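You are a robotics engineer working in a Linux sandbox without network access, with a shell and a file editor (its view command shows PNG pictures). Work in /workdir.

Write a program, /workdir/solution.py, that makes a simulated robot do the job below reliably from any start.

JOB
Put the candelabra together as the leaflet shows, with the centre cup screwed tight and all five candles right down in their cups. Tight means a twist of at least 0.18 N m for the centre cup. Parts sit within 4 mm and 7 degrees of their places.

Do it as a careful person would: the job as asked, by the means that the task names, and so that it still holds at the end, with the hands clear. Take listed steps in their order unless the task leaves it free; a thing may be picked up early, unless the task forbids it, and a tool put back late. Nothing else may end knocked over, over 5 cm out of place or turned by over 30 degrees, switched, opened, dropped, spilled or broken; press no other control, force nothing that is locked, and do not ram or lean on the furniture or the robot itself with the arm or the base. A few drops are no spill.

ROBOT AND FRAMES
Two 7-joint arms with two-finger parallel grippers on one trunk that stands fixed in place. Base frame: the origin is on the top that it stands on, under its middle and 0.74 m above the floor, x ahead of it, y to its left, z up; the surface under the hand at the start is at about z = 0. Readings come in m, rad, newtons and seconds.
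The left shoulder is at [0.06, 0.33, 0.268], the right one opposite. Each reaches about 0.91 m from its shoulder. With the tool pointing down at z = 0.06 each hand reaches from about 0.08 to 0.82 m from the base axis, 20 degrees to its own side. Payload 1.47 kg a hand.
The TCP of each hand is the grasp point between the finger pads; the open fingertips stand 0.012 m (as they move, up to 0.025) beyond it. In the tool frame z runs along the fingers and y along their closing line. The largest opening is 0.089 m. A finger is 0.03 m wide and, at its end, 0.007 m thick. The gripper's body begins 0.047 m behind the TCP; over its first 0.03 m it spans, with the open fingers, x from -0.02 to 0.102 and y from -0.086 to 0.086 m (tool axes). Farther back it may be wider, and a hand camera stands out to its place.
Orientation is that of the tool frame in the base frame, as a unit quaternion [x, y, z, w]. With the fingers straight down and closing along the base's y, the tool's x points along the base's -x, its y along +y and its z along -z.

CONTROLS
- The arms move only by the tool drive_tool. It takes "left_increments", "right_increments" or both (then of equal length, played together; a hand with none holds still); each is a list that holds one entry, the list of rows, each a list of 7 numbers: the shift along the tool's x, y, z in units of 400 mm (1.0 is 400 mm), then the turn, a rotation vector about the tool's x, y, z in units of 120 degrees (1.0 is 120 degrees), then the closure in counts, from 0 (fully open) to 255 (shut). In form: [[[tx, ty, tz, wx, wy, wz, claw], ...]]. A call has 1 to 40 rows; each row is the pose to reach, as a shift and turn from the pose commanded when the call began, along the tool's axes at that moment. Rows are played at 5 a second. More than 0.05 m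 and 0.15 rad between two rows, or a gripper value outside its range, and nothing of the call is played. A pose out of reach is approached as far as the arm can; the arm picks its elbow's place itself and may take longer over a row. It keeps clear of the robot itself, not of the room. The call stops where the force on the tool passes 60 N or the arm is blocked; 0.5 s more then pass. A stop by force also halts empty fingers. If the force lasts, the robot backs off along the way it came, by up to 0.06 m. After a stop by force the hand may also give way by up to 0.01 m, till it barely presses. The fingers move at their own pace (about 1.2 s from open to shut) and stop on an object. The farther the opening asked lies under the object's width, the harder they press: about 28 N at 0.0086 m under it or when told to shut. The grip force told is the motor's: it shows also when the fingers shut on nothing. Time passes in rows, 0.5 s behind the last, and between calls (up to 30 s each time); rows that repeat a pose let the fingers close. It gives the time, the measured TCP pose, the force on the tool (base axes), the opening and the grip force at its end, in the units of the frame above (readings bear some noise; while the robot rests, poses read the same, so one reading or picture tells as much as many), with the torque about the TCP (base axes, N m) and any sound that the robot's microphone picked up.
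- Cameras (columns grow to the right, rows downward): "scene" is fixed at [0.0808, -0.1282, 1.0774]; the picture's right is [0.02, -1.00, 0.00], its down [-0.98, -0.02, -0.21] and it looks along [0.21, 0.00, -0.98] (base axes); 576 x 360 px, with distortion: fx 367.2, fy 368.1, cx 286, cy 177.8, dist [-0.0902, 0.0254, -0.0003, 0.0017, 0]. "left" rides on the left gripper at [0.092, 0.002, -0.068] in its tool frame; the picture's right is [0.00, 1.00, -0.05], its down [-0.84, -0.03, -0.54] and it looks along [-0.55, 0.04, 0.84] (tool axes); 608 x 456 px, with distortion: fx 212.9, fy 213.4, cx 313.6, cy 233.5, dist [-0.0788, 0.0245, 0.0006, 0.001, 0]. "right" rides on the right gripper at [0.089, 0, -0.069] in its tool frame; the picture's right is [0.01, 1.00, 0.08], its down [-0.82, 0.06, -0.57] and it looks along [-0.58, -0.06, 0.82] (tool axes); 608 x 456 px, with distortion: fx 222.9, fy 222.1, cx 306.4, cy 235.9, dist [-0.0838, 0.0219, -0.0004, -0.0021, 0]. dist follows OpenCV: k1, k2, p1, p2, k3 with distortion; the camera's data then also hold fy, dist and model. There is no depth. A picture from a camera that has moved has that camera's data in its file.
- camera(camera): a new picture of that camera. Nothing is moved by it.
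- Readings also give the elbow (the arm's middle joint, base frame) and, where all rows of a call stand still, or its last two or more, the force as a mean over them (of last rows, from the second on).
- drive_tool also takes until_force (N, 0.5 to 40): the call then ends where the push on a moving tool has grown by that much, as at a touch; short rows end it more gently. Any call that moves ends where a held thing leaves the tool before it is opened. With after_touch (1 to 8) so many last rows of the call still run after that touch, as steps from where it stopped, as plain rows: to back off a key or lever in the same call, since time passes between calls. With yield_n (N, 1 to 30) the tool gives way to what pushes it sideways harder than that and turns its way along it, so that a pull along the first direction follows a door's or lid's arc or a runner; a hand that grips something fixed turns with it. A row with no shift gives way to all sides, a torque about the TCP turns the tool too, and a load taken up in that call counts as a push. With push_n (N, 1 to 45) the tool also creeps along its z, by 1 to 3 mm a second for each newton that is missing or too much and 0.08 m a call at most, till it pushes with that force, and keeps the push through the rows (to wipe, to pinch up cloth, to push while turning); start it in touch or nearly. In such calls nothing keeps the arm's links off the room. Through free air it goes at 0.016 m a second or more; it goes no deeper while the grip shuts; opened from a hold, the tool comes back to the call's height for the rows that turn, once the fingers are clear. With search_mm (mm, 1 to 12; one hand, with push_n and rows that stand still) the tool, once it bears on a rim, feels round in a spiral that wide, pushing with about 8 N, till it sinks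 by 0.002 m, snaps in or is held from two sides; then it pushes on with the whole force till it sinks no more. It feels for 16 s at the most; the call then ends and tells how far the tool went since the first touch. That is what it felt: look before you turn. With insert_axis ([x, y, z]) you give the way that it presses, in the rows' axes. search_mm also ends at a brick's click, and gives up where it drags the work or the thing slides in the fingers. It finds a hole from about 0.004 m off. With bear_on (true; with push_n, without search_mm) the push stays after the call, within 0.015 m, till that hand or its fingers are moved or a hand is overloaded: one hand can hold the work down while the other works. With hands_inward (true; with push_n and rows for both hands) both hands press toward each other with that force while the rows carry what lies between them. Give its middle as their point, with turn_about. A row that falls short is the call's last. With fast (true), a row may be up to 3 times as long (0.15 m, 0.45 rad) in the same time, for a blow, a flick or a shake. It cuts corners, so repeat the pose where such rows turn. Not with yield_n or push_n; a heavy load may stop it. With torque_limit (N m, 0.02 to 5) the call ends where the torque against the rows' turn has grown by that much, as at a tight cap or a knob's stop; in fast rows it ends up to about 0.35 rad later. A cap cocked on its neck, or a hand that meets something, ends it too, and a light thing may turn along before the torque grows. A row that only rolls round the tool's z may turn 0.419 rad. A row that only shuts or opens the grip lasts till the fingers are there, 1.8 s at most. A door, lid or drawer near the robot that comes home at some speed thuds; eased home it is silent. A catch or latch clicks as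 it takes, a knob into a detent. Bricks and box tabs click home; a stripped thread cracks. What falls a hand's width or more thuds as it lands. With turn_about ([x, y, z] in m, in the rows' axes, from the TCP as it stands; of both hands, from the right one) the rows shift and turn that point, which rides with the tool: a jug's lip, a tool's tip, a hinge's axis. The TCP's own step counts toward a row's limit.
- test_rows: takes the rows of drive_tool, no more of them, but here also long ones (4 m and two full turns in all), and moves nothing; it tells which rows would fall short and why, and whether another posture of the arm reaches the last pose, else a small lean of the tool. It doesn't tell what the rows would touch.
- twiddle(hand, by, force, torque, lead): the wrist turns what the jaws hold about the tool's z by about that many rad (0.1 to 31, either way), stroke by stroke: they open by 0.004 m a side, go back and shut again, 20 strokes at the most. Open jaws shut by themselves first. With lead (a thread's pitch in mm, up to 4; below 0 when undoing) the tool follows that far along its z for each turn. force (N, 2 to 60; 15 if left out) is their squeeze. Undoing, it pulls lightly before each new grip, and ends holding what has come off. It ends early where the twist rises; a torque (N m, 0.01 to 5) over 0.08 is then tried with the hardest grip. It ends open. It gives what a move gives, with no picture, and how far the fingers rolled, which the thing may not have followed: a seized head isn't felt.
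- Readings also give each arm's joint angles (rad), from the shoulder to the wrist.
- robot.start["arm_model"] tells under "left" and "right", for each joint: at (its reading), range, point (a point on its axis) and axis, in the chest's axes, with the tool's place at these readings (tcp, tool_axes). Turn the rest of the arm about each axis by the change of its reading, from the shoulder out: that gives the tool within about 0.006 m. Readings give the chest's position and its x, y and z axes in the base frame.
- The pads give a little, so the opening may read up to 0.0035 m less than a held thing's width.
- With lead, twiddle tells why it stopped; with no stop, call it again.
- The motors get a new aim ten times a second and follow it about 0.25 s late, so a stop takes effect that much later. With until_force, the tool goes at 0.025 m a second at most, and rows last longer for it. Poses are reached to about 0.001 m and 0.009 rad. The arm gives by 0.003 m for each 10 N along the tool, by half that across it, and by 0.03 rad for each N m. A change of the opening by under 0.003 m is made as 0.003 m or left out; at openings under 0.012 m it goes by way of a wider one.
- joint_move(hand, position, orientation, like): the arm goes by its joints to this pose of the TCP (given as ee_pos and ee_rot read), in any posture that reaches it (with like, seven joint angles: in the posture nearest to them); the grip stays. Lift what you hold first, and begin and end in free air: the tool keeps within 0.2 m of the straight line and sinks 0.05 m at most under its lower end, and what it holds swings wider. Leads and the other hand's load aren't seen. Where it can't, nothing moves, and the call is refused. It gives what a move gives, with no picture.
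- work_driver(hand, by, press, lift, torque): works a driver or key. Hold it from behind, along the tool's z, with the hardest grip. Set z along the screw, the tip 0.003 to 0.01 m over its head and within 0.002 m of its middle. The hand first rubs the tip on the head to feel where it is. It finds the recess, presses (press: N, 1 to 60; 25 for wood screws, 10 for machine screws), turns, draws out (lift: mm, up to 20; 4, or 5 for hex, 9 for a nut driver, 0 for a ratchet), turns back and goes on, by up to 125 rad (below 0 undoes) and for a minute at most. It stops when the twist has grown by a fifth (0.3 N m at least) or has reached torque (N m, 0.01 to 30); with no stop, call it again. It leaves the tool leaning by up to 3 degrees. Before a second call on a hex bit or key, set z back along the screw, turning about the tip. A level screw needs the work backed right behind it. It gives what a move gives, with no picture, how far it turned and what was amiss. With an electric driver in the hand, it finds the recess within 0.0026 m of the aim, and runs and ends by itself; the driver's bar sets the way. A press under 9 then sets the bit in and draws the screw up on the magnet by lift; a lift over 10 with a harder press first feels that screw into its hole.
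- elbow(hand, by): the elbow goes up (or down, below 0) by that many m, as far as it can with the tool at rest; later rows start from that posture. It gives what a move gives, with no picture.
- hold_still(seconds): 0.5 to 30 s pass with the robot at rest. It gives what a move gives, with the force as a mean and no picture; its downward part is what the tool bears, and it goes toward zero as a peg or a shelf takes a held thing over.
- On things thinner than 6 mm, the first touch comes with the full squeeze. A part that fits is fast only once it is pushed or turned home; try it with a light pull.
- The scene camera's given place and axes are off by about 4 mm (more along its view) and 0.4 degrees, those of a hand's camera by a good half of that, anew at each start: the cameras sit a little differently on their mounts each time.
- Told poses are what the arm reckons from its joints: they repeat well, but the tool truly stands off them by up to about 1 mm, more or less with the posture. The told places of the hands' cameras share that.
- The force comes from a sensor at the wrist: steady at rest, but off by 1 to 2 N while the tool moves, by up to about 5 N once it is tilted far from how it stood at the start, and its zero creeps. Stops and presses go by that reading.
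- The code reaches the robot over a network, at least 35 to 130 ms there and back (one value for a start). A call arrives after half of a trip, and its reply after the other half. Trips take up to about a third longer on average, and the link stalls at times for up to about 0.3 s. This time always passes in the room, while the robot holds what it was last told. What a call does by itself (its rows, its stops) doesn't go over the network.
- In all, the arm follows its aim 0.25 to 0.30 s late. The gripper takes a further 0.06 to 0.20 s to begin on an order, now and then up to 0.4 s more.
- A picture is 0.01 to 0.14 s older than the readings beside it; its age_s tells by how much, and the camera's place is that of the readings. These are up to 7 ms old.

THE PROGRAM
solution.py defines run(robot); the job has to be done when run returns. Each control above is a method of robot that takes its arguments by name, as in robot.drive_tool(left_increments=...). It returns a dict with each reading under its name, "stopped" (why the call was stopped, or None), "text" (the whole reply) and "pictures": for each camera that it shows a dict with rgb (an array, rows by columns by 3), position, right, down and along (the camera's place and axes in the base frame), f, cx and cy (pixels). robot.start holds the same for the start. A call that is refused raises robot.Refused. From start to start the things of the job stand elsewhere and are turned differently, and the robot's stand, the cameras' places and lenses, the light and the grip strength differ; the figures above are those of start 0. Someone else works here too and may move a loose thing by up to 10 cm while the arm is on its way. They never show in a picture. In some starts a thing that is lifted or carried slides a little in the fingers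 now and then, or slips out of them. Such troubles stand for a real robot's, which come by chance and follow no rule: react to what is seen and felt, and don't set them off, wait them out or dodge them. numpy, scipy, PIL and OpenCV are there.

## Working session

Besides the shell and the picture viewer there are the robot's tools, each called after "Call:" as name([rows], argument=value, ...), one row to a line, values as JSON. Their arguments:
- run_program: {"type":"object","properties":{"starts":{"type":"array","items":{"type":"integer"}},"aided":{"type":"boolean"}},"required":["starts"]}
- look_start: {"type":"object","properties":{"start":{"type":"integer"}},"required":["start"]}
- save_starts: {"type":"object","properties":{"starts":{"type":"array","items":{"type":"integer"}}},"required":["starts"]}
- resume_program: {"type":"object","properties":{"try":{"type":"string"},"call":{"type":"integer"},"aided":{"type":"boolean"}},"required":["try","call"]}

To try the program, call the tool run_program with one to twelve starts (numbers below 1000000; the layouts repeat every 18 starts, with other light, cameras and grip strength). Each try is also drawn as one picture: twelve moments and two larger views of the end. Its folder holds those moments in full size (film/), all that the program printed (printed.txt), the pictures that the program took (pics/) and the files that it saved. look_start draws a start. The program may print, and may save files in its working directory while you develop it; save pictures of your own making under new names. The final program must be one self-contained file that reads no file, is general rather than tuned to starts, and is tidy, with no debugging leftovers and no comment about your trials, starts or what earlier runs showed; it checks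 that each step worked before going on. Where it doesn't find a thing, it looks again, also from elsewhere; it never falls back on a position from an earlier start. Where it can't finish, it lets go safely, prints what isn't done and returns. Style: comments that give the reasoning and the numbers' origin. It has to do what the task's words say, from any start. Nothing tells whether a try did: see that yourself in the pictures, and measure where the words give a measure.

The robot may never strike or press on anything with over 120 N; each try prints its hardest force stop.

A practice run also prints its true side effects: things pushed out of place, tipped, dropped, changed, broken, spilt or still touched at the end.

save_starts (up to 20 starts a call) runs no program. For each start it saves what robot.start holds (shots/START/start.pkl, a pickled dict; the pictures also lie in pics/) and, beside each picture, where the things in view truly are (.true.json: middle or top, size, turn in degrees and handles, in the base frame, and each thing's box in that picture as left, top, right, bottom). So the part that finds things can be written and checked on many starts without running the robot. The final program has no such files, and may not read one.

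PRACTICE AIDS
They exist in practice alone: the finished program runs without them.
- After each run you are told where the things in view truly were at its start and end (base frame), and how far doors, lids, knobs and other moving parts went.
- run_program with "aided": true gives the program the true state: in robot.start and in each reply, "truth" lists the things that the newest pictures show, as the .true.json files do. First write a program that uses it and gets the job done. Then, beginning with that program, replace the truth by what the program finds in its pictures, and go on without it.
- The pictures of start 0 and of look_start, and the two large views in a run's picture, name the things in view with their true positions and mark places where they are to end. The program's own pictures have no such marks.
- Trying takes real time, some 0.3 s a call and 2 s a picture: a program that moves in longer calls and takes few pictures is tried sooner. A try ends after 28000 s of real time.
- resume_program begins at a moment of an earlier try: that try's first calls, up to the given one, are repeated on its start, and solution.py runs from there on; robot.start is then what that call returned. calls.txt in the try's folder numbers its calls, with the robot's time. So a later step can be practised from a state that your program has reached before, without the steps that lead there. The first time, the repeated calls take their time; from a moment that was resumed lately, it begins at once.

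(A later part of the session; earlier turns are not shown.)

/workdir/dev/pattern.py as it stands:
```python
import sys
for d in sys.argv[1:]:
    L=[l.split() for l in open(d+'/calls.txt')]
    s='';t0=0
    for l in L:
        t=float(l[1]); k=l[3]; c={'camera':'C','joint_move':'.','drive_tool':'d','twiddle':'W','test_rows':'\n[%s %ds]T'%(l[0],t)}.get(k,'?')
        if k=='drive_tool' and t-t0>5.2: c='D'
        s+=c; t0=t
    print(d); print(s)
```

Call:
run_program(starts=[3028,3029,3030,3031,3032,3033,3034,3035,3036,3037,3038,3039], aided=false)

```text
start 3028: the program ran to its end; ended at 965 s after 418 calls; force stops 0; side effects: none; picture: runs/065_start3028/film.png
truly, at the start (base frame, m): long branch middle [0.546, 0.1, 0.02], turned 59.0 degrees; spacer bead middle [0.562, -0.118, 0.01], turned 119.0 degrees; short branch middle [0.322, -0.117, 0.02], turned -133.0 degrees; drip pan middle [0.519, 0.22, 0.005], turned 72.0 degrees; drip pan middle [0.279, 0.221, 0.005], turned -86.0 degrees; drip pan middle [0.667, 0.272, 0.005], turned -52.0 degrees; drip pan middle [0.548, 0.396, 0.005], turned -3.0 degrees; red candle middle [0.227, 0.103, 0.053], turned 32.0 degrees; red candle middle [0.181, 0.065, 0.053], turned -21.0 degrees; red candle middle [0.135, 0.027, 0.053], turned 121.0 degrees; red candle middle [0.242, 0.038, 0.053], turned -19.0 degrees; red candle middle [0.196, 0.0, 0.053], turned 37.0 degrees; centre cup middle [0.29, 0.125, 0.022], turned -122.0 degrees; candelabra foot middle [0.437, 0.132, 0.08], turned -97.0 degrees; candle holder block middle [0.2, 0.042, 0.011], turned -141.0 degrees; wax taper tin middle [0.326, -0.322, 0.065], turned -156.0 degrees
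truly, at the end (base frame, m): long branch middle [0.436, 0.133, 0.115], turned 81.0 degrees; spacer bead middle [0.436, 0.134, 0.121], turned -2.0 degrees; short branch middle [0.436, 0.133, 0.153], turned -10.0 degrees; drip pan middle [0.455, 0.247, 0.118], turned 108.0 degrees; drip pan middle [0.418, 0.02, 0.118], turned 65.0 degrees; drip pan middle [0.52, 0.119, 0.156], turned -175.0 degrees; drip pan middle [0.353, 0.148, 0.156], turned -32.0 degrees; red candle middle [0.455, 0.247, 0.166], turned -111.0 degrees; red candle middle [0.52, 0.119, 0.204], turned 127.0 degrees; red candle middle [0.436, 0.133, 0.224], turned -46.0 degrees; red candle middle [0.417, 0.02, 0.166], turned 107.0 degrees; red candle middle [0.353, 0.148, 0.205], turned 95.0 degrees; centre cup middle [0.436, 0.133, 0.171], turned -102.0 degrees; wax taper tin middle [0.326, -0.322, 0.065], turned -156.0 degrees; silver polish tin middle [0.184, -0.47, 0.05], turned -101.0 degrees
The candelabra is put together.

start 3029: the program ran to its end; ended at 1032 s after 452 calls; force stops 0; side effects: none; picture: runs/065_start3029/film.png
truly, at the start (base frame, m): long branch middle [0.599, 0.157, 0.015], turned 44.0 degrees; spacer bead middle [0.385, 0.225, 0.005], turned 91.0 degrees; short branch middle [0.403, -0.141, 0.015], turned 67.0 degrees; drip pan middle [0.204, 0.233, -0.001], turned -156.0 degrees; drip pan middle [0.433, 0.049, -0.001], turned 130.0 degrees; drip pan middle [0.474, 0.256, -0.001], turned -135.0 degrees; drip pan middle [0.455, 0.165, -0.001], turned 88.0 degrees; red candle middle [0.198, -0.054, 0.048], turned -37.0 degrees; red candle middle [0.161, -0.101, 0.048], turned -159.0 degrees; red candle middle [0.123, -0.148, 0.048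], turned -179.0 degrees; red candle middle [0.226, -0.115, 0.048], turned 140.0 degrees; red candle middle [0.189, -0.162, 0.048], turned 6.0 degrees; centre cup middle [0.319, -0.063, 0.017], turned -112.0 degrees; candelabra foot middle [0.325, 0.072, 0.074], turned -91.0 degrees; leaflet middle [0.725, 0.056, 0.126], turned -135.0 degrees; candle holder block middle [0.184, -0.12, 0.006], turned -128.0 degrees
truly, at the end (base frame, m): long branch middle [0.326, 0.073, 0.11], turned -4.0 degrees; spacer bead middle [0.325, 0.073, 0.116], turned 132.0 degrees; short branch middle [0.325, 0.072, 0.148], turned -94.0 degrees; drip pan middle [0.332, 0.158, 0.15], turned -47.0 degrees; drip pan middle [0.441, 0.066, 0.112], turned -144.0 degrees; drip pan middle [0.319, -0.013, 0.15], turned 18.0 degrees; drip pan middle [0.211, 0.08, 0.112], turned -163.0 degrees; red candle middle [0.44, 0.065, 0.161], turned 51.0 degrees; red candle middle [0.332, 0.158, 0.199], turned -28.0 degrees; red candle middle [0.326, 0.073, 0.219], turned 63.0 degrees; red candle middle [0.211, 0.08, 0.161], turned -112.0 degrees; red candle middle [0.319, -0.011, 0.199], turned 136.0 degrees; centre cup middle [0.325, 0.073, 0.166], turned 15.0 degrees; wax taper tin middle [0.261, -0.414, 0.06], turned -110.0 degrees; silver polish tin middle [0.241, -0.525, 0.045], turned -162.0 degrees
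The candelabra is put together.

start 3030: the program ran to its end; ended at 1623 s after 675 calls; force stops 0; side effects: none; picture: runs/065_start3030/film.png
truly, at the start (base frame, m): long branch middle [0.67, 0.14, 0.012], turned -133.0 degrees; spacer bead middle [0.558, 0.243, 0.002], turned -90.0 degrees; short branch middle [0.363, -0.254, 0.012], turned 103.0 degrees; drip pan middle [0.405, 0.291, -0.003], turned 85.0 degrees; drip pan middle [0.539, 0.384, -0.003], turned -92.0 degrees; drip pan middle [0.263, 0.199, -0.003], turned 70.0 degrees; drip pan middle [0.468, -0.119, -0.003], turned -167.0 degrees; red candle middle [0.198, 0.014, 0.045], turned -59.0 degrees; red candle middle [0.148, -0.018, 0.045], turned -50.0 degrees; red candle middle [0.097, -0.051, 0.045], turned 149.0 degrees; red candle middle [0.206, -0.052, 0.045], turned 152.0 degrees; red candle middle [0.155, -0.085, 0.045], turned 36.0 degrees; centre cup middle [0.218, 0.086, 0.008], turned 158.0 degrees; candelabra foot middle [0.393, 0.087, 0.072], turned -105.0 degrees; candle holder block middle [0.164, -0.043, 0.003], turned -147.0 degrees; wax taper tin middle [0.332, -0.41, 0.057], turned -104.0 degrees
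truly, at the end (base frame, m): long branch middle [0.394, 0.087, 0.107], turned -109.0 degrees; spacer bead middle [0.394, 0.087, 0.113], turned 138.0 degrees; short branch middle [0.394, 0.087, 0.145], turned -19.0 degrees; drip pan middle [0.433, 0.196, 0.11], turned 133.0 degrees; drip pan middle [0.475, 0.059, 0.148], turned -21.0 degrees; drip pan middle [0.356, -0.021, 0.11], turned 6.0 degrees; drip pan middle [0.314, 0.116, 0.148], turned -52.0 degrees; red candle middle [0.356, -0.021, 0.158], turned 9.0 degrees; red candle middle [0.314, 0.116, 0.196], turned -3.0 degrees; red candle middle [0.395, 0.087, 0.216], turned 153.0 degrees; red candle middle [0.432, 0.196, 0.158], turned -92.0 degrees; red candle middle [0.475, 0.059, 0.196], turned 130.0 degrees; centre cup middle [0.394, 0.087, 0.163], turned 158.0 degrees; wax taper tin middle [0.332, -0.41, 0.057], turned -104.0 degrees; silver polish tin middle [0.209, -0.455, 0.042], turned 171.0 degrees
The candelabra is put together.

start 3031: the program ran to its end; ended at 2314 s after 915 calls; force stops 0; side effects: none; picture: runs/065_start3031/film.png
truly, at the start (base frame, m): long branch middle [0.473, 0.219, 0.016], turned -132.0 degrees; spacer bead middle [0.538, 0.377, 0.006], turned 32.0 degrees; short branch middle [0.258, -0.051, 0.016], turned 71.0 degrees; drip pan middle [0.453, 0.031, 0.0], turned 152.0 degrees; drip pan middle [0.255, 0.501, 0.0], turned 136.0 degrees; drip pan middle [0.447, 0.338, 0.0], turned -128.0 degrees; drip pan middle [0.365, 0.281, 0.0], turned -56.0 degrees; red candle middle [0.102, 0.203, 0.049], turned -133.0 degrees; red candle middle [0.069, 0.153, 0.049], turned -131.0 degrees; red candle middle [0.037, 0.102, 0.049], turned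 179.0 degrees; red candle middle [0.136, 0.145, 0.049], turned -178.0 degrees; red candle middle [0.104, 0.095, 0.049], turned 79.0 degrees; centre cup middle [0.243, 0.265, 0.018], turned -94.0 degrees; candelabra foot middle [0.298, 0.182, 0.076], turned -162.0 degrees; candle holder block middle [0.095, 0.136, 0.007], turned -123.0 degrees
truly, at the end (base frame, m): long branch middle [0.297, 0.185, 0.111], turned -70.0 degrees; spacer bead middle [0.296, 0.185, 0.117], turned -127.0 degrees; short branch middle [0.297, 0.185, 0.149], turned -161.0 degrees; drip pan middle [0.335, 0.076, 0.113], turned -26.0 degrees; drip pan middle [0.377, 0.213, 0.151], turned 2.0 degrees; drip pan middle [0.216, 0.157, 0.151], turned -59.0 degrees; drip pan middle [0.258, 0.294, 0.113], turned 96.0 degrees; red candle middle [0.335, 0.076, 0.162], turned 67.0 degrees; red candle middle [0.377, 0.212, 0.2], turned -79.0 degrees; red candle middle [0.298, 0.185, 0.22], turned 47.0 degrees; red candle middle [0.259, 0.291, 0.162], turned 87.0 degrees; red candle middle [0.217, 0.157, 0.2], turned 32.0 degrees; centre cup middle [0.297, 0.185, 0.167], turned -59.0 degrees
The candelabra is put together.

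start 3032: the program ran to its end; ended at 3880 s after 1552 calls; force stops 0; side effects: none; picture: runs/065_start3032/film.png
truly, at the start (base frame, m): long branch middle [0.477, 0.19, 0.016], turned -95.0 degrees; short branch middle [0.571, -0.275, 0.016], turned 130.0 degrees; drip pan middle [0.188, -0.052, 0.001], turned 19.0 degrees; drip pan middle [0.358, -0.038, 0.001], turned -116.0 degrees; drip pan middle [0.607, -0.137, 0.001], turned -104.0 degrees; drip pan middle [0.358, 0.117, 0.001], turned -112.0 degrees; red candle middle [0.253, -0.29, 0.049], turned 27.0 degrees; red candle middle [0.226, -0.344, 0.049], turned 67.0 degrees; red candle middle [0.199, -0.398, 0.049], turned -75.0 degrees; red candle middle [0.293, -0.344, 0.049], turned -72.0 degrees; red candle middle [0.266, -0.398, 0.049], turned -26.0 degrees; centre cup middle [0.433, -0.279, 0.012], turned 59.0 degrees; leaflet middle [0.666, 0.158, 0.128], turned -84.0 degrees; candelabra foot middle [0.387, -0.156, 0.076], turned -135.0 degrees; candle holder block middle [0.253, -0.357, 0.007], turned -117.0 degrees
truly, at the end (base frame, m): long branch middle [0.386, -0.155, 0.111], turned 46.0 degrees; spacer bead middle [0.385, -0.155, 0.117], turned 171.0 degrees; short branch middle [0.386, -0.155, 0.149], turned 133.0 degrees; drip pan middle [0.188, -0.052, 0.001], turned 19.0 degrees; drip pan middle [0.306, -0.239, 0.114], turned 65.0 degrees; drip pan middle [0.466, -0.072, 0.114], turned 54.0 degrees; drip pan middle [0.358, 0.117, 0.001], turned -112.0 degrees; red candle middle [0.253, -0.29, 0.049], turned 27.0 degrees; red candle middle [0.226, -0.344, 0.049], turned 67.0 degrees; red candle middle [0.199, -0.398, 0.049], turned -75.0 degrees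; red candle middle [0.293, -0.344, 0.049], turned -72.0 degrees; red candle middle [0.266, -0.398, 0.049], turned -26.0 degrees; centre cup middle [0.386, -0.155, 0.167], turned -62.0 degrees; candle holder block middle [0.253, -0.357, 0.007], turned -117.0 degrees; candelabra foot middle [0.386, -0.155, 0.076], turned -136.0 degrees
Stopped: no free way for the left hand
Not done: a drip pan is not in its place; a drip pan is not in its place; a candle is not in its place; a candle is not in its place; a candle is not in its place; a candle is not in its place; a candle is not in its place

start 3033: the program ran to its end; ended at 1046 s after 446 calls; force stops 0; side effects: none; picture: runs/065_start3033/film.png
truly, at the start (base frame, m): long branch middle [0.466, -0.055, 0.015], turned 2.0 degrees; spacer bead middle [0.265, 0.199, 0.005], turned -25.0 degrees; short branch middle [0.562, 0.256, 0.015], turned 56.0 degrees; drip pan middle [0.175, 0.156, -0.001], turned -162.0 degrees; drip pan middle [0.28, 0.368, -0.001], turned -171.0 degrees; drip pan middle [0.425, 0.382, -0.001], turned -42.0 degrees; drip pan middle [0.377, 0.227, -0.001], turned -124.0 degrees; red candle middle [0.176, -0.046, 0.048], turned -104.0 degrees; red candle middle [0.152, -0.101, 0.048], turned -107.0 degrees; red candle middle [0.128, -0.156, 0.048], turned -37.0 degrees; red candle middle [0.219, -0.097, 0.048], turned -10.0 degrees; red candle middle [0.195, -0.152, 0.048], turned -37.0 degrees; centre cup middle [0.258, 0.046, 0.011], turned 146.0 degrees; candelabra foot middle [0.353, 0.121, 0.075], turned -119.0 degrees; wax taper tin middle [0.372, -0.335, 0.06], turned -170.0 degrees; candle holder block middle [0.179, -0.113, 0.006], turned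 -114.0 degrees
truly, at the end (base frame, m): long branch middle [0.351, 0.125, 0.11], turned 57.0 degrees; spacer bead middle [0.351, 0.125, 0.116], turned -58.0 degrees; short branch middle [0.352, 0.125, 0.148], turned 147.0 degrees; drip pan middle [0.289, 0.028, 0.112], turned -128.0 degrees; drip pan middle [0.423, 0.079, 0.15], turned 67.0 degrees; drip pan middle [0.281, 0.17, 0.15], turned -75.0 degrees; drip pan middle [0.415, 0.222, 0.112], turned -89.0 degrees; red candle middle [0.414, 0.222, 0.161], turned 24.0 degrees; red candle middle [0.424, 0.08, 0.199], turned -140.0 degrees; red candle middle [0.353, 0.123, 0.219], turned -92.0 degrees; red candle middle [0.29, 0.029, 0.161], turned 160.0 degrees; red candle middle [0.281, 0.17, 0.199], turned -136.0 degrees; centre cup middle [0.352, 0.125, 0.166], turned -98.0 degrees; wax taper tin middle [0.372, -0.335, 0.06], turned -170.0 degrees; silver polish tin middle [0.237, -0.528, 0.045], turned -71.0 degrees
The candelabra is put together.

start 3034: the program ran to its end; ended at 1374 s after 585 calls; force stops 0; side effects: none; picture: runs/065_start3034/film.png
truly, at the start (base frame, m): long branch middle [0.55, 0.266, 0.017], turned -124.0 degrees; spacer bead middle [0.195, 0.0, 0.007], turned -54.0 degrees; short branch middle [0.512, -0.011, 0.017], turned 129.0 degrees; drip pan middle [0.235, 0.275, 0.002], turned 73.0 degrees; drip pan middle [0.405, 0.382, 0.002], turned -155.0 degrees; drip pan middle [0.485, 0.548, 0.002], turned 114.0 degrees; drip pan middle [0.59, 0.483, 0.002], turned 71.0 degrees; red candle middle [0.129, 0.177, 0.05], turned 85.0 degrees; red candle middle [0.082, 0.139, 0.05], turned -134.0 degrees; red candle middle [0.035, 0.102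, 0.05], turned 128.0 degrees; red candle middle [0.143, 0.111, 0.05], turned -5.0 degrees; red candle middle [0.096, 0.073, 0.05], turned 87.0 degrees; centre cup middle [0.347, 0.038, 0.019], turned -131.0 degrees; candelabra foot middle [0.368, 0.195, 0.077], turned -113.0 degrees; candle holder block middle [0.1, 0.116, 0.008], turned -141.0 degrees; leaflet middle [0.732, 0.184, 0.129], turned -136.0 degrees
truly, at the end (base frame, m): long branch middle [0.369, 0.194, 0.112], turned -26.0 degrees; spacer bead middle [0.369, 0.194, 0.118], turned -13.0 degrees; short branch middle [0.369, 0.194, 0.15], turned -116.0 degrees; drip pan middle [0.472, 0.143, 0.115], turned 137.0 degrees; drip pan middle [0.265, 0.244, 0.115], turned -135.0 degrees; drip pan middle [0.331, 0.118, 0.153], turned 132.0 degrees; drip pan middle [0.407, 0.27, 0.153], turned 24.0 degrees; red candle middle [0.265, 0.243, 0.164], turned 37.0 degrees; red candle middle [0.407, 0.27, 0.201], turned -137.0 degrees; red candle middle [0.369, 0.194, 0.221], turned -12.0 degrees; red candle middle [0.472, 0.144, 0.163], turned -122.0 degrees; red candle middle [0.331, 0.118, 0.201], turned -142.0 degrees; centre cup middle [0.369, 0.194, 0.168], turned -45.0 degrees; silver polish tin middle [0.285, -0.441, 0.047], turned 172.0 degrees; wax taper tin middle [0.364, -0.346, 0.062], turned -132.0 degrees
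The candelabra is put together.

start 3035: the program ran to its end; ended at 1129 s after 477 calls; force stops 0; side effects: none; picture: runs/065_start3035/film.png
truly, at the start (base frame, m): long branch middle [0.538, 0.135, 0.019], turned -123.0 degrees; spacer bead middle [0.284, 0.275, 0.009], turned -78.0 degrees; short branch middle [0.41, -0.132, 0.019], turned -178.0 degrees; drip pan middle [0.353, 0.306, 0.003], turned -149.0 degrees; drip pan middle [0.508, 0.322, 0.003], turned -35.0 degrees; drip pan middle [0.435, 0.149, 0.003], turned 130.0 degrees; drip pan middle [0.467, 0.252, 0.003], turned 84.0 degrees; red candle middle [0.13, -0.061, 0.052], turned 77.0 degrees; red candle middle [0.093, -0.108, 0.052], turned 124.0 degrees; red candle middle [0.056, -0.155, 0.052], turned 155.0 degrees; red candle middle [0.159, -0.122, 0.052], turned -55.0 degrees; red candle middle [0.122, -0.169, 0.052], turned -61.0 degrees; centre cup middle [0.225, 0.026, 0.021], turned -106.0 degrees; leaflet middle [0.7, 0.025, 0.131], turned -134.0 degrees; candelabra foot middle [0.335, 0.094, 0.079], turned -102.0 degrees
truly, at the end (base frame, m): long branch middle [0.338, 0.094, 0.114], turned -11.0 degrees; spacer bead middle [0.337, 0.093, 0.12], turned 25.0 degrees; short branch middle [0.338, 0.094, 0.152], turned 80.0 degrees; drip pan middle [0.353, 0.178, 0.154], turned -2.0 degrees; drip pan middle [0.323, 0.01, 0.154], turned -81.0 degrees; drip pan middle [0.225, 0.116, 0.116], turned -87.0 degrees; drip pan middle [0.451, 0.071, 0.116], turned -176.0 degrees; red candle middle [0.225, 0.116, 0.165], turned -2.0 degrees; red candle middle [0.353, 0.177, 0.203], turned -64.0 degrees; red candle middle [0.337, 0.093, 0.223], turned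 -151.0 degrees; red candle middle [0.451, 0.072, 0.165], turned 159.0 degrees; red candle middle [0.322, 0.01, 0.203], turned 111.0 degrees; centre cup middle [0.337, 0.093, 0.17], turned 161.0 degrees; wax taper tin middle [0.213, -0.418, 0.064], turned -84.0 degrees; silver polish tin middle [0.189, -0.544, 0.049], turned -173.0 degrees; candle holder block middle [0.116, -0.126, 0.01], turned -128.0 degrees
The candelabra is put together.

start 3036: the program ran to its end; ended at 1100 s after 448 calls; force stops 0; side effects: none; picture: runs/065_start3036/film.png
truly, at the start (base frame, m): long branch middle [0.626, 0.25, 0.018], turned -146.0 degrees; spacer bead middle [0.521, 0.395, 0.008], turned 9.0 degrees; short branch middle [0.415, -0.139, 0.018], turned -76.0 degrees; drip pan middle [0.245, 0.12, 0.002], turned 137.0 degrees; drip pan middle [0.482, 0.513, 0.002], turned -172.0 degrees; drip pan middle [0.589, 0.46, 0.002], turned 114.0 degrees; drip pan middle [0.396, 0.289, 0.002], turned 19.0 degrees; red candle middle [0.276, 0.016, 0.051], turned -144.0 degrees; red candle middle [0.233, -0.025, 0.051], turned 92.0 degrees; red candle middle [0.189, -0.066, 0.051], turned -163.0 degrees; red candle middle [0.296, -0.048, 0.051], turned -42.0 degrees; red candle middle [0.252, -0.089, 0.051], turned 98.0 degrees; centre cup middle [0.43, 0.011, 0.02], turned -134.0 degrees; candelabra foot middle [0.406, 0.147, 0.077], turned -70.0 degrees; candle holder block middle [0.253, -0.047, 0.009], turned -137.0 degrees; wax taper tin middle [0.454, -0.362, 0.063], turned -82.0 degrees
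truly, at the end (base frame, m): long branch middle [0.416, 0.132, 0.112], turned -161.0 degrees; spacer bead middle [0.416, 0.132, 0.118], turned 120.0 degrees; short branch middle [0.415, 0.133, 0.15], turned -69.0 degrees; drip pan middle [0.524, 0.171, 0.115], turned -114.0 degrees; drip pan middle [0.384, 0.211, 0.153], turned -147.0 degrees; drip pan middle [0.446, 0.053, 0.153], turned -23.0 degrees; drip pan middle [0.307, 0.094, 0.115], turned 76.0 degrees; red candle middle [0.308, 0.094, 0.164], turned 101.0 degrees; red candle middle [0.446, 0.054, 0.201], turned 68.0 degrees; red candle middle [0.415, 0.132, 0.221], turned -152.0 degrees; red candle middle [0.524, 0.17, 0.163], turned -21.0 degrees; red candle middle [0.384, 0.212, 0.201], turned 162.0 degrees; centre cup middle [0.415, 0.132, 0.168], turned -84.0 degrees; silver polish tin middle [0.363, -0.502, 0.048], turned -156.0 degrees; wax taper tin middle [0.454, -0.362, 0.063], turned -82.0 degrees
The candelabra is put together.

start 3037: the program ran to its end; ended at 1090 s after 460 calls; force stops 0; side effects: none; picture: runs/065_start3037/film.png
truly, at the start (base frame, m): long branch middle [0.607, 0.245, 0.017], turned -148.0 degrees; spacer bead middle [0.493, 0.035, 0.007], turned 17.0 degrees; short branch middle [0.407, -0.109, 0.017], turned -122.0 degrees; drip pan middle [0.506, 0.449, 0.002], turned -82.0 degrees; drip pan middle [0.63, 0.336, 0.002], turned 123.0 degrees; drip pan middle [0.426, 0.324, 0.002], turned 111.0 degrees; drip pan middle [0.593, 0.514, 0.002], turned 43.0 degrees; red candle middle [0.224, 0.048, 0.05], turned 80.0 degrees; red candle middle [0.176, 0.012, 0.05], turned -169.0 degrees; red candle middle [0.128, -0.024, 0.05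], turned 167.0 degrees; red candle middle [0.236, -0.018, 0.05], turned 37.0 degrees; red candle middle [0.187, -0.054, 0.05], turned 103.0 degrees; centre cup middle [0.282, 0.11, 0.013], turned -148.0 degrees; candelabra foot middle [0.403, 0.166, 0.077], turned -166.0 degrees; candle holder block middle [0.194, -0.012, 0.008], turned -143.0 degrees; leaflet middle [0.794, 0.182, 0.129], turned -135.0 degrees
truly, at the end (base frame, m): long branch middle [0.406, 0.165, 0.112], turned -166.0 degrees; spacer bead middle [0.407, 0.166, 0.118], turned -105.0 degrees; short branch middle [0.406, 0.165, 0.15], turned 102.0 degrees; drip pan middle [0.424, 0.083, 0.153], turned -93.0 degrees; drip pan middle [0.294, 0.137, 0.115], turned -111.0 degrees; drip pan middle [0.518, 0.193, 0.115], turned 102.0 degrees; drip pan middle [0.387, 0.248, 0.153], turned 9.0 degrees; red candle middle [0.518, 0.193, 0.163], turned -65.0 degrees; red candle middle [0.424, 0.082, 0.201], turned 23.0 degrees; red candle middle [0.406, 0.165, 0.221], turned -160.0 degrees; red candle middle [0.295, 0.136, 0.163], turned -61.0 degrees; red candle middle [0.388, 0.248, 0.201], turned 161.0 degrees; centre cup middle [0.406, 0.165, 0.168], turned -170.0 degrees; wax taper tin middle [0.31, -0.363, 0.062], turned -151.0 degrees; silver polish tin middle [0.194, -0.429, 0.047], turned 172.0 degrees
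The candelabra is put together.

start 3038: the program ran to its end; ended at 1559 s after 613 calls; force stops 0; side effects: none; picture: runs/065_start3038/film.png
truly, at the start (base frame, m): long branch middle [0.474, -0.023, 0.011], turned 75.0 degrees; spacer bead middle [0.215, -0.269, 0.001], turned -16.0 degrees; short branch middle [0.454, -0.392, 0.011], turned -175.0 degrees; drip pan middle [0.397, -0.063, -0.004], turned 129.0 degrees; drip pan middle [0.232, 0.029, -0.004], turned -65.0 degrees; drip pan middle [0.495, -0.249, -0.004], turned 151.0 degrees; drip pan middle [0.379, 0.143, -0.004], turned 90.0 degrees; red candle middle [0.217, -0.396, 0.044], turned -9.0 degrees; red candle middle [0.213, -0.456, 0.044], turned 168.0 degrees; red candle middle [0.208, -0.515, 0.044], turned -52.0 degrees; red candle middle [0.275, -0.43, 0.044], turned -19.0 degrees; red candle middle [0.27, -0.49, 0.044], turned -92.0 degrees; centre cup middle [0.191, -0.162, 0.007], turned 73.0 degrees; leaflet middle [0.699, -0.035, 0.123], turned -95.0 degrees; wadding tin middle [0.696, 0.292, 0.016], turned -58.0 degrees; candle holder block middle [0.243, -0.458, 0.002], turned -95.0 degrees
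truly, at the end (base frame, m): long branch middle [0.368, -0.256, 0.106], turned 106.0 degrees; spacer bead middle [0.367, -0.256, 0.112], turned 90.0 degrees; short branch middle [0.368, -0.257, 0.144], turned -164.0 degrees; drip pan middle [0.337, -0.145, 0.109], turned 145.0 degrees; drip pan middle [0.45, -0.233, 0.146], turned -4.0 degrees; drip pan middle [0.399, -0.367, 0.109], turned 121.0 degrees; drip pan middle [0.286, -0.279, 0.146], turned 151.0 degrees; red candle middle [0.338, -0.145, 0.157], turned -150.0 degrees; red candle middle [0.45, -0.233, 0.195], turned 162.0 degrees; red candle middle [0.367, -0.258, 0.215], turned -147.0 degrees; red candle middle [0.398, -0.368, 0.157], turned -161.0 degrees; red candle middle [0.286, -0.279, 0.195], turned 99.0 degrees; centre cup middle [0.368, -0.257, 0.162], turned 104.0 degrees; candle holder block middle [0.243, -0.458, 0.002], turned -94.0 degrees
The candelabra is put together.

start 3039: the program ran to its end; ended at 1052 s after 447 calls; force stops 0; side effects: none; picture: runs/065_start3039/film.png
truly, at the start (base frame, m): long branch middle [0.585, 0.228, 0.012], turned -129.0 degrees; spacer bead middle [0.271, 0.312, 0.002], turned -80.0 degrees; short branch middle [0.331, -0.186, 0.012], turned 111.0 degrees; drip pan middle [0.412, 0.258, -0.003], turned -40.0 degrees; drip pan middle [0.559, 0.407, -0.003], turned -20.0 degrees; drip pan middle [0.39, -0.044, -0.003], turned 8.0 degrees; drip pan middle [0.384, 0.395, -0.003], turned 111.0 degrees; red candle middle [0.195, 0.007, 0.045], turned -156.0 degrees; red candle middle [0.151, -0.035, 0.045], turned -108.0 degrees; red candle middle [0.108, -0.077, 0.045], turned 28.0 degrees; red candle middle [0.215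, -0.057, 0.045], turned -50.0 degrees; red candle middle [0.172, -0.099, 0.045], turned -96.0 degrees; centre cup middle [0.246, 0.115, 0.014], turned -109.0 degrees; candelabra foot middle [0.375, 0.104, 0.072], turned -120.0 degrees; leaflet middle [0.728, 0.128, 0.124], turned -135.0 degrees; candle holder block middle [0.172, -0.057, 0.003], turned -136.0 degrees
truly, at the end (base frame, m): long branch middle [0.374, 0.102, 0.107], turned -32.0 degrees; spacer bead middle [0.374, 0.103, 0.113], turned -22.0 degrees; short branch middle [0.374, 0.102, 0.145], turned 58.0 degrees; drip pan middle [0.276, 0.163, 0.11], turned 64.0 degrees; drip pan middle [0.419, 0.175, 0.147], turned 16.0 degrees; drip pan middle [0.473, 0.042, 0.109], turned 21.0 degrees; drip pan middle [0.33, 0.03, 0.147], turned 124.0 degrees; red candle middle [0.472, 0.042, 0.158], turned 36.0 degrees; red candle middle [0.33, 0.03, 0.196], turned -52.0 degrees; red candle middle [0.376, 0.102, 0.216], turned 16.0 degrees; red candle middle [0.277, 0.162, 0.158], turned -82.0 degrees; red candle middle [0.419, 0.175, 0.196], turned -36.0 degrees; centre cup middle [0.374, 0.102, 0.163], turned 174.0 degrees; wax taper tin middle [0.341, -0.406, 0.057], turned -175.0 degrees; silver polish tin middle [0.319, -0.526, 0.042], turned -75.0 degrees
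The candelabra is put together.
```

```bash
cd /workdir; python3 dev/pattern.py runs/065_start3032 runs/065_start3031 runs/065_start3036 | cut -c1-260
```

```text
runs/065_start3032
CC..C.C.C.C..C.C.C..C.C.C.C.C.C.....C.C.C.....C...C..C...C.C.C..C..C.C.ddd......C.C..C.C.C.C.....dC..CD..Cdd
[109 260s]Td....CddddD....Cdd
[128 312s]Td......C.C.DddCD...Cdd
[151 361s]Td..Cddddd....Cdd
[168 390s]Td...C.C.DddCd......Cdd
[191 433s]Td..C.C.DddCd..Cdd
[209 463s]Td..C.C.dddWWddCd.dd......ddddddddddddddddddddCD...Cdd
[263 656s]Td.....C.C.DddCD....Cdd
[286 705s]Td..C.C.DddCd..dC.C..C.C.....C....C.....C......C......CD....C.C..C.C.....C....C.....C......C......CD....C.C..C.C...C....C.....C......C......CD....C.C..C.C.....C....C.....C......C......CD....C.C..C.C.....C....C.....C......C......Cd....C.C..C.C.....C..
runs/065_start3031
CC.C.C.C.C.C.C..C...C.......C.......C.C.C..C.C.C.C.C.C..C.C.C..C.C.dDd......C.C.C.C..C.C...C....CD....Cdd
[106 256s]Td...CddddD..Cdd
[122 304s]Td...CddddD..C.Cdd
[140 344s]Td..CddddD.....Cdd
[158 379s]Td...C.C.ddDddCD........Cdd
[185 443s]Td.....Cddddd......Cdd
[207 486s]Td...C.C..ddDddCD......Cdd
[233 546s]Td.Cddddd.....Cdd
[250 577s]Td..C..C.DdddCd...Cdd
[271 620s]Td...C.C.ddddWWddCd.dd.dddddddddddddddddddCd......Cdd
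[324 815s]Td...C.DdddCd...Cdd
[343 859s]Td...C.C.DddCD..Cdd
[362 904s]Td........Cddddd.......Cdddd...dC.....dC.C.C.C..C.C.C......CD........Cdd
[434 1067s]Td...C.C.DddCD.....Cdd
[456 1119s]Td.......Cddddd.....Cdd
[479 1168s]Td....C.C.DddCD.Cdd
[498 1205s]Td.....C.C.dDDdddCd..Cdd
[522 1259s]Td..C.C.dDDdddCd....Cdd
[545 1310s]Td.C..C.dDDdddC.dC.C.C.C......dCD..C.....dC.C........C......C.....C..C.C.C.......C.C..CD...C.Cdd
[641 1551s]Td...Cddddd....C.Cdd
[661 1588s]Td...C.C.dDDdddCD.....dC.....dC......C.C.C.C.....C......C......CD....C.....dC......C.C.C.C.....C......C......CD....C.....dC......C.C.C.C.....C......C......CD....C.....dC......C.C.C.C.....C......C......CD.Cdd
[868 2211s]Td.....Cddddd...Cdd
[887 2245s]Td...C.C.dDDddddC.dC.C..C..
runs/065_start3036
CC.C.C.C.C.C.C..C..C.C.C......C....C.C.C.C..C.C.C.C.C.C.C.C.C..C.C.ddd......C.C.C.C..C.C.C....dCD.Cdd
[102 224s]Td.C.C.DddCd...Cdd
[120 260s]Td...C.C.DddCd.Cdd
[138 297s]Td..C.C.DddDdDdDdDd.C.C.DdDddCD..Cdd
[174 436s]Td.Cddddd.Cdd
[187 459s]Td..C.C.ddddWWWddCd.dd....dddddddddddddddddddddddddddCD.....Cdd
[250 681s]Td......C.C.DddCd.....Cdd
[275 729s]Td...C.C.DddCd..Cdd
[294 771s]Td...C.C.ddddCd..Cdd
[314 807s]Td.C.C.ddddCD...Cdd
[333 844s]Td...C.C.dDDdddCD.......Cdd
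[360 904s]Td...C.C.dDDdddCd.Cdd
[381 947s]Td.C.C.dDDdddCd..Cdd
[401 987s]Td..C.C.dDDDdddCd..Cdd
[423 1037s]Td..C.C.dDDddddC.dC.C..C..
```

View /workdir/runs/065_start3032/film.png

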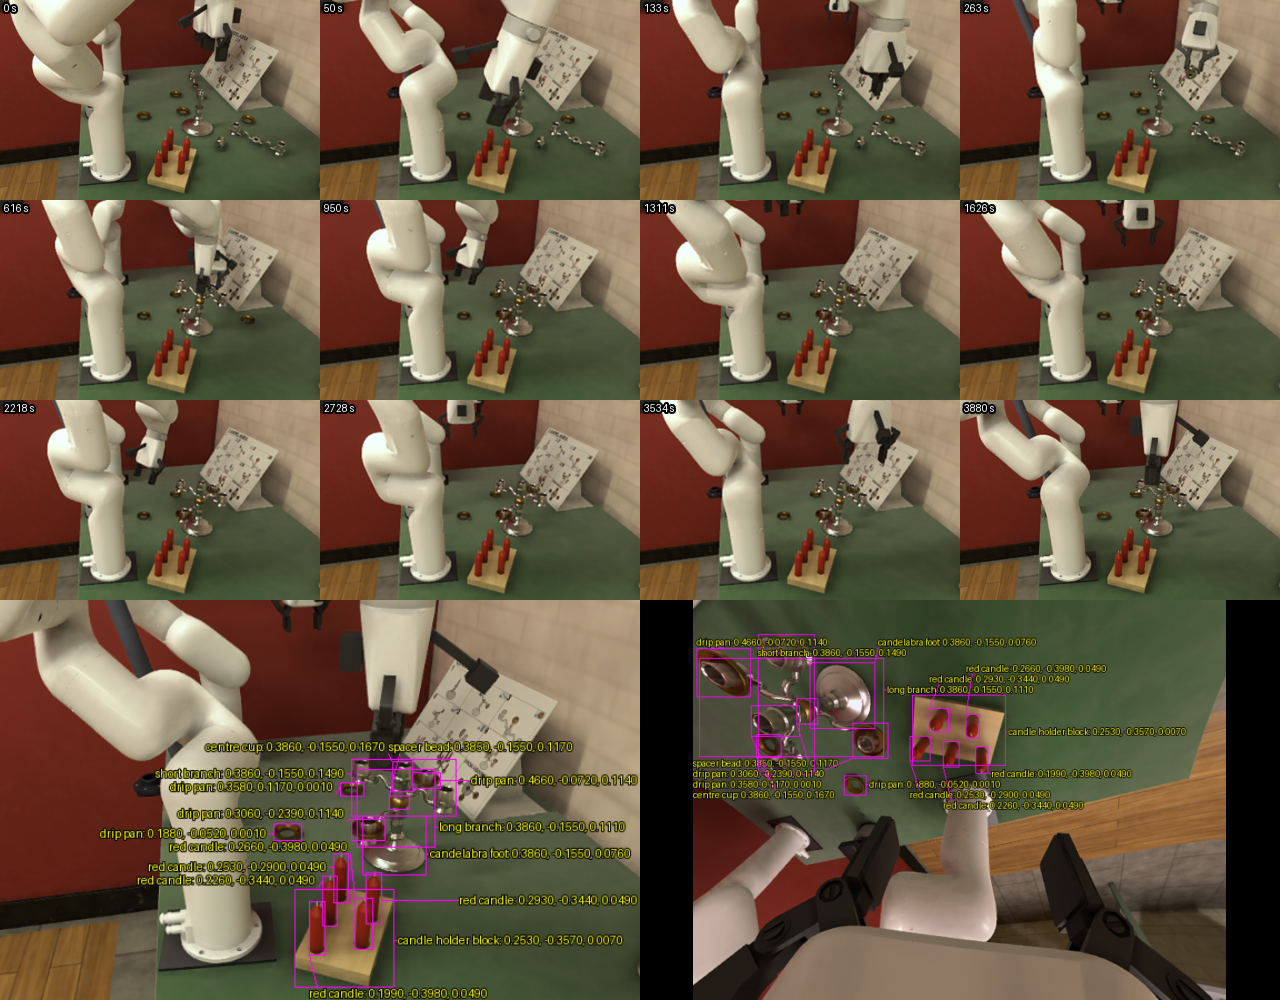

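```bash
cd /workdir && sed -n 262,427p src/p3_room.py
```

```text
        self.claw = int(np.clip(255 * (1 - opening / WIDEST), 0, 255))
        self.drive(np.array([self.aim] * 2))


class Planner:
    """Moves the arms clear of the table, the things on it and each other."""

    def __init__(self, robot):
        self.robot, self.arms = robot, [Arm(robot, name) for name in HANDS]
        self.table, self.things = Table([arm.shoulder for arm in self.arms]), []
        fixed = [View(picture, Mount()) for name, picture in robot.start["pictures"].items() if name not in HANDS]
        for view in fixed + [arm.first_view for arm in self.arms]:
            self.table.carve(view)

    def other(self, arm):
        return self.arms[arm is self.arms[0]]

    def obstacles(self, skip=()):
        return np.concatenate([self.table.clutter()] + [thing.cloud for thing in self.things if thing not in skip])

    def judge(self, arm, openings, points, alone=False, berth=0.0):
        """A function that gives the risk of tool poses: 0 is easy, from 1 on something touches or is out of reach.

        points are the obstacles on the table; within berth of them the hand counts as touching, at any of the openings.
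        alone leaves out the hand's load and the other arm, which will make room.
        """
        bodies = [(np.eye(4), hand_boxes(opening)) for opening in np.atleast_1d(openings)]
        if arm.held and not alone:
            bodies.append((arm.grip, np.array([[arm.held.shape.low, arm.held.shape.high]])))
        corners = np.concatenate([carry(frame, lattice(*box.T)) for frame, boxes in bodies for box in boxes])
        tree = cKDTree(points)
        # The camera pole at the origin and the arms' columns are higher than the table's map.
        balls = [(0, 0, z, 0.05) for z in np.arange(0.05, 0.9, 0.05)]
        balls += [(*a.shoulder[:2], z, 0.065) for a in self.arms for z in np.arange(0.05, 0.3, 0.05)]
        rival = self.other(arm).balls(self.other(arm).read("joint angles")[None])[0]
        balls = np.vstack([balls, rival[:1] if alone else rival])

        def gap(pose, spots):
            return np.min([box_gap(carry(inv(pose @ frame), spots), boxes) for frame, boxes in bodies], axis=0)

        def risk(poses, angles=None):
            angles, miss = arm.solve(poses) if angles is None else (angles, np.zeros(len(poses)))
            spare = np.minimum(angles - arm.range[:, 0], arm.range[:, 1] - angles)
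            links, outer = arm.balls(angles)[:, 2:9], carry(poses, corners)
            centres, radii = links[:, 2:, :3], links[:, 2:, 3]  # of the forearm and wrist
            cost = norm(np.transpose([
                np.minimum(miss / MM, 10),
                pinch(spare, 0.45).sum(1),  # near a joint's end the elbow swings out
                pinch(2 - angles[:, 0], 0.3),  # from behind the camera pole there is hardly a way back
                pinch(2.75 - angles[:, 3], 0.4) + pinch(angles[:, 3] - 0.5, 0.4),  # the elbow folded up, or straight
                pinch(angles[:, 5] - 0.1, 0.4),  # a straight wrist is singular
                pinch(2.2 - abs(angles[:, 4]), 0.7),
                pinch((norm(centres[:, :, None] - balls[:, :3]) - radii[..., None] - balls[:, 3]).min((1, 2)), 0.03),
                pinch((tree.query(centres, distance_upper_bound=0.15)[0] - radii).min(1), 0.03),
                pinch((self.table.inset(links) - links[..., 3]).min(1) + 0.02, 0.04),
                pinch(self.table.inset(outer).min(1) + 0.01, 0.04),
                pinch(outer[..., 2].min(1) - self.table.level, 1.5 * MM),
                pinch(carry(poses, arm.eye[None])[:, 0, 2] - 0.02 - self.table.level, 0.015)]))
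            for index in np.flatnonzero(cost < 5):
                pose = poses[index]
                near = points[((points > outer[index].min(0) - 0.03) & (points < outer[index].max(0) + 0.03)).all(1)]
                cost[index] = norm([cost[index], pinch(gap(pose, near).min(initial=1) - berth, 0.02),
                                    pinch((gap(pose, balls[:, :3]) - balls[:, 3]).min(), 0.03)])
            return cost

        return risk

    def routes(self, arm, goal):
        """Ways to a goal as lists of joint angles, the plainest and lowest first."""
        ends = np.array([arm.pose, goal])
        now, ((_, end), (_, short)) = arm.read("joint angles"), arm.solve(ends)
        floors = [0] + [z for z in (0.17, 0.23, 0.29, 0.35, 0.42) if z > ends[:, 2, 3].min()]
        # A detour rolls the hand at one spot of the way only, drawn in toward the shoulder and away from walls.
        for detour, floor in itertools.product([None, *lattice((0.5, 0, 1), (0, 0.1, 0.2))], floors):
            lifts = (floor - ends[:, 2, 3]).clip(0, None)
            corners, miss = arm.solve(shift(lifts[:, None] * Z) @ ends)
            a, b = np.where(lifts[:, None] > 0, corners, [now, end])
            route, misses = [now, a, b, end], [short, *miss[lifts > 0]]
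            if detour is not None:
                spot = arm.chain((a + detour[0] * (b - a))[None])[0]
                via, miss = arm.solve(shift(detour[1] * unit((arm.shoulder - place(spot)) * (1, 1, 0))) @ spot)
                route[2:2] = np.r_[via[0, :6], a[6]], np.r_[via[0, :6], b[6]]
                misses.append(miss[0])
            if max(misses) < MM:
                yield route

    def travel(self, arm, goal, yielding=False):
        """Long moves go by the joints: along rows the arm would swing its elbow out as the hand turns."""
        if not yielding:
            self.make_room(arm, goal)
        points, best, least = self.obstacles([arm.held]), None, np.inf
        if self.judge(arm, arm.opening, points)(goal[None])[0] > TOO_RISKY:
            raise NoWay(f"no room for the {arm.name} hand")
        risk = self.judge(arm, arm.opening, points, berth=5 * MM)  # the joints don't keep quite in step
        for route in self.routes(arm, goal):
            angles = np.concatenate([route[:1]] + [legs(a, b, 0.04) for a, b in zip(route, route[1:])])
            risks = risk(arm.chain(angles)[0], angles)
            # A tight start or goal is no fault of the way; what counts is a risk that rises in between.
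            rises = risks - np.maximum(np.minimum.accumulate(risks), np.minimum.accumulate(risks[::-1])[::-1])
            cost = (rises ** 3).sum()
            if rises.max() < 0.95 and cost < least - 0.01:
                best, least = route, cost
            if least < 0.01:
                break
        if best is None:
            raise NoWay(f"no free way for the {arm.name} hand")
        for angles in np.concatenate([legs(a, b, 1.0) for a, b in zip(best, best[1:])])[:-1]:
            arm.swing(arm.chain(angles[None])[0][0], angles)
        arm.swing(goal, best[-1])

    def make_room(self, arm, goal):
        """Take the other arm away from this one's way to a goal."""
        ways = [np.linspace(*arm.solve(shift(rise * Z) @ np.array([arm.pose, goal]))[0], 6) for rise in (0, 0.15)]
        self.park(self.other(arm), arm.balls(np.concatenate(ways)).reshape(-1, 4))

    def park(self, arm, busy):
        """If an arm is near these spheres, draw it in, high up by its shoulder."""
        def crowding(angles):
            balls = arm.balls(angles)[:, 2:, None]
            return pinch((norm(balls[..., :3] - busy[:, :3]) - balls[..., 3] - busy[:, 3]).min((1, 2)), 0.25)

        now = crowding(arm.read("joint angles")[None])[0]
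        if now < 0.3:
            return
        outward = np.sign(arm.shoulder[1]) * np.arange(-40, 121, 20) * DEG  # never behind the camera pole
        bearing, radius, height, roll = lattice(outward, (0.23, 0.32), (0.34, 0.48, 0.62), span(1.6, 1.6)).T
        spots = (shift(arm.shoulder * (1, 1, 0)) @ turn(Z, bearing) @ shift(np.c_[radius, 0 * radius, height])
                 @ turn(Z, np.pi + roll) @ DOWN)
        crowded, risk = crowding(arm.solve(spots)[0]), self.judge(arm, arm.opening, self.obstacles())(spots)
        cost = crowded + risk + 0.3 * height + 0.1 * arm.miss(spots)
        for index in np.argsort(cost)[:12]:
            if risk[index] < 0.7 and crowded[index] < 0.8 * now:
                with contextlib.suppress(NoWay):
                    self.travel(arm, spots[index], yielding=True)
                    return

    def look_at(self, point, distance, arms=None, bearing=None):
        """A picture of a point from above, by the hand that gets there best; None if neither does.

        With a bearing the camera stands 25 degrees off the vertical to that side.
        """
        yaw, lean, slant = lattice(np.arange(12) * 30 * DEG, (0, 20 * DEG), (15 * DEG, 25 * DEG, 35 * DEG)).T
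        # The fingers hide what lies more than 40 degrees from the tool's axis.
        rays = np.c_[-np.sin(slant), 0 * slant, np.cos(slant)]
        poses = shift(point) @ turn(Z, yaw) @ turn(Y, lean) @ DOWN
        sight = -(poses[:, :3, :3] @ rays[..., None])[..., 0]
        wanted = Z if bearing is None else (turn(Z, bearing) @ turn(Y, 25 * DEG))[:3, 2]
        points, options = self.obstacles(), []
        # Sight lines had best pass clear of things, since a branch's socket can hide a whole part below it.
        gaps = cKDTree(points).query(point + np.arange(0.08, distance, 0.01)[:, None, None] * sight)[0].min(0)
        flaws = 0.5 * norm(sight - wanted) + 0.2 * abs(slant - 25 * DEG) + 0.5 * pinch(gaps, 0.025)
        for arm in arms or [arm for arm in self.arms if not arm.held]:
            spots = poses @ shift(-distance * rays - arm.eye)
            # Nothing may come between the fingers, as they are set for the next grasp right there.
            risk = self.judge(arm, (0, WIDEST / 2, WIDEST), points, alone=True, berth=0.01)(spots)
            cost = risk + flaws + 0.2 * arm.miss(spots)
            options += [(cost[i], arm, spots[i]) for i in np.argsort(cost)[:2] if risk[i] < 0.7]
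        for _, arm, spot in sorted(options, key=lambda option: option[0]):
            with contextlib.suppress(NoWay):
                self.travel(arm, spot)
                if arm.claw:
                    arm.open_to(WIDEST)
                view = arm.look()
                self.table.carve(view)
                return view
        return None
```

```bash
cd /workdir && python3 dev/pattern.py runs/065_start3032 | tail -1 | sed 's/C\([dD]\)/C\n\1/g'; sed -n 296,372p runs/065_start3032/calls.txt | grep -v joint | awk '{printf "%s:%s:%s ",$1,$2,substr($4,1,1)}'; echo;  sed -n 661,780p runs/065_start3031/calls.txt | grep -v joint | awk '{printf "%s:%s ",$1,substr($4,1,1)}'
```

```text
[286 705s]Td..C.C.DddC
d..dC.C..C.C.....C....C.....C......C......C
D....C.C..C.C.....C....C.....C......C......C
D....C.C..C.C...C....C.....C......C......C
D....C.C..C.C.....C....C.....C......C......C
D....C.C..C.C.....C....C.....C......C......C
d....C.C..C.C.....C....C.....C......C......C
D....C.C..C.C.....C....C.....C......C......C
D....C.C..C.C.....C....C.....C......C......C
D....C.C..C.C.....C....C.....C......C......C
D....C.C..C.C.....C....C.....C......C......C
D....C.C..C.C...C....C.....C......C......C
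D....C.C..C.C.....C....C.....C......C......C
D....C.C..C.C.....C....C.....C......C......C
D....C.C..C.C.....C....C.....C......C......C
D....C.C..C.C.....C....C.....C......C......C
D....C.C..C.C...C....C.....C......C......C
D....C.C..C.C...C....C.....C......C......C
D....C.C..C.C.....C....C.....C......C......C
D....C.C..C.C...C....C.....C......C......C
D....C.C..C.C...C....C.....C......C......C
D....C.C..C.C...C....C.....C......C......C
D....C.C..C.C...C....C.....C......C......C
D....C.C..C.C...C....C.....C......C......C
D....C.C..C.C.....C....C.....C......C......C
d....C.C..C.C.....C....C.....C......C......C
D....C.C..C.C...C....C.....C......C......C
D....C.C..C.C...C....C.....C......C......C
D....C.C..C.C.....C....C.....C......C......C
D....C.C..C.C...C....C.....C......C......C
D...
296:724.4:d 297:724.6:c 298:729.1:d 301:739.0:d 302:739.0:c 304:743.5:c 307:753.8:c 309:756.3:c 315:765.0:c 320:775.8:c 326:793.3:c 333:810.9:c 340:832.1:c 341:837.6:d 346:849.3:c 348:854.6:c 351:864.7:c 353:867.3:c 359:876.6:c 364:887.2:c 370:904.9:c 
661:t 662:d 666:c 668:c 670:d 671:d 672:d 673:d 674:d 675:d 676:c 677:d 683:d 684:c 690:d 691:c 698:c 700:c 702:c 704:c 710:c 717:c 724:c 725:d 730:c 736:d 737:c 744:c 746:c 748:c 750:c 756:c 763:c 770:c 771:d 776:c 
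```

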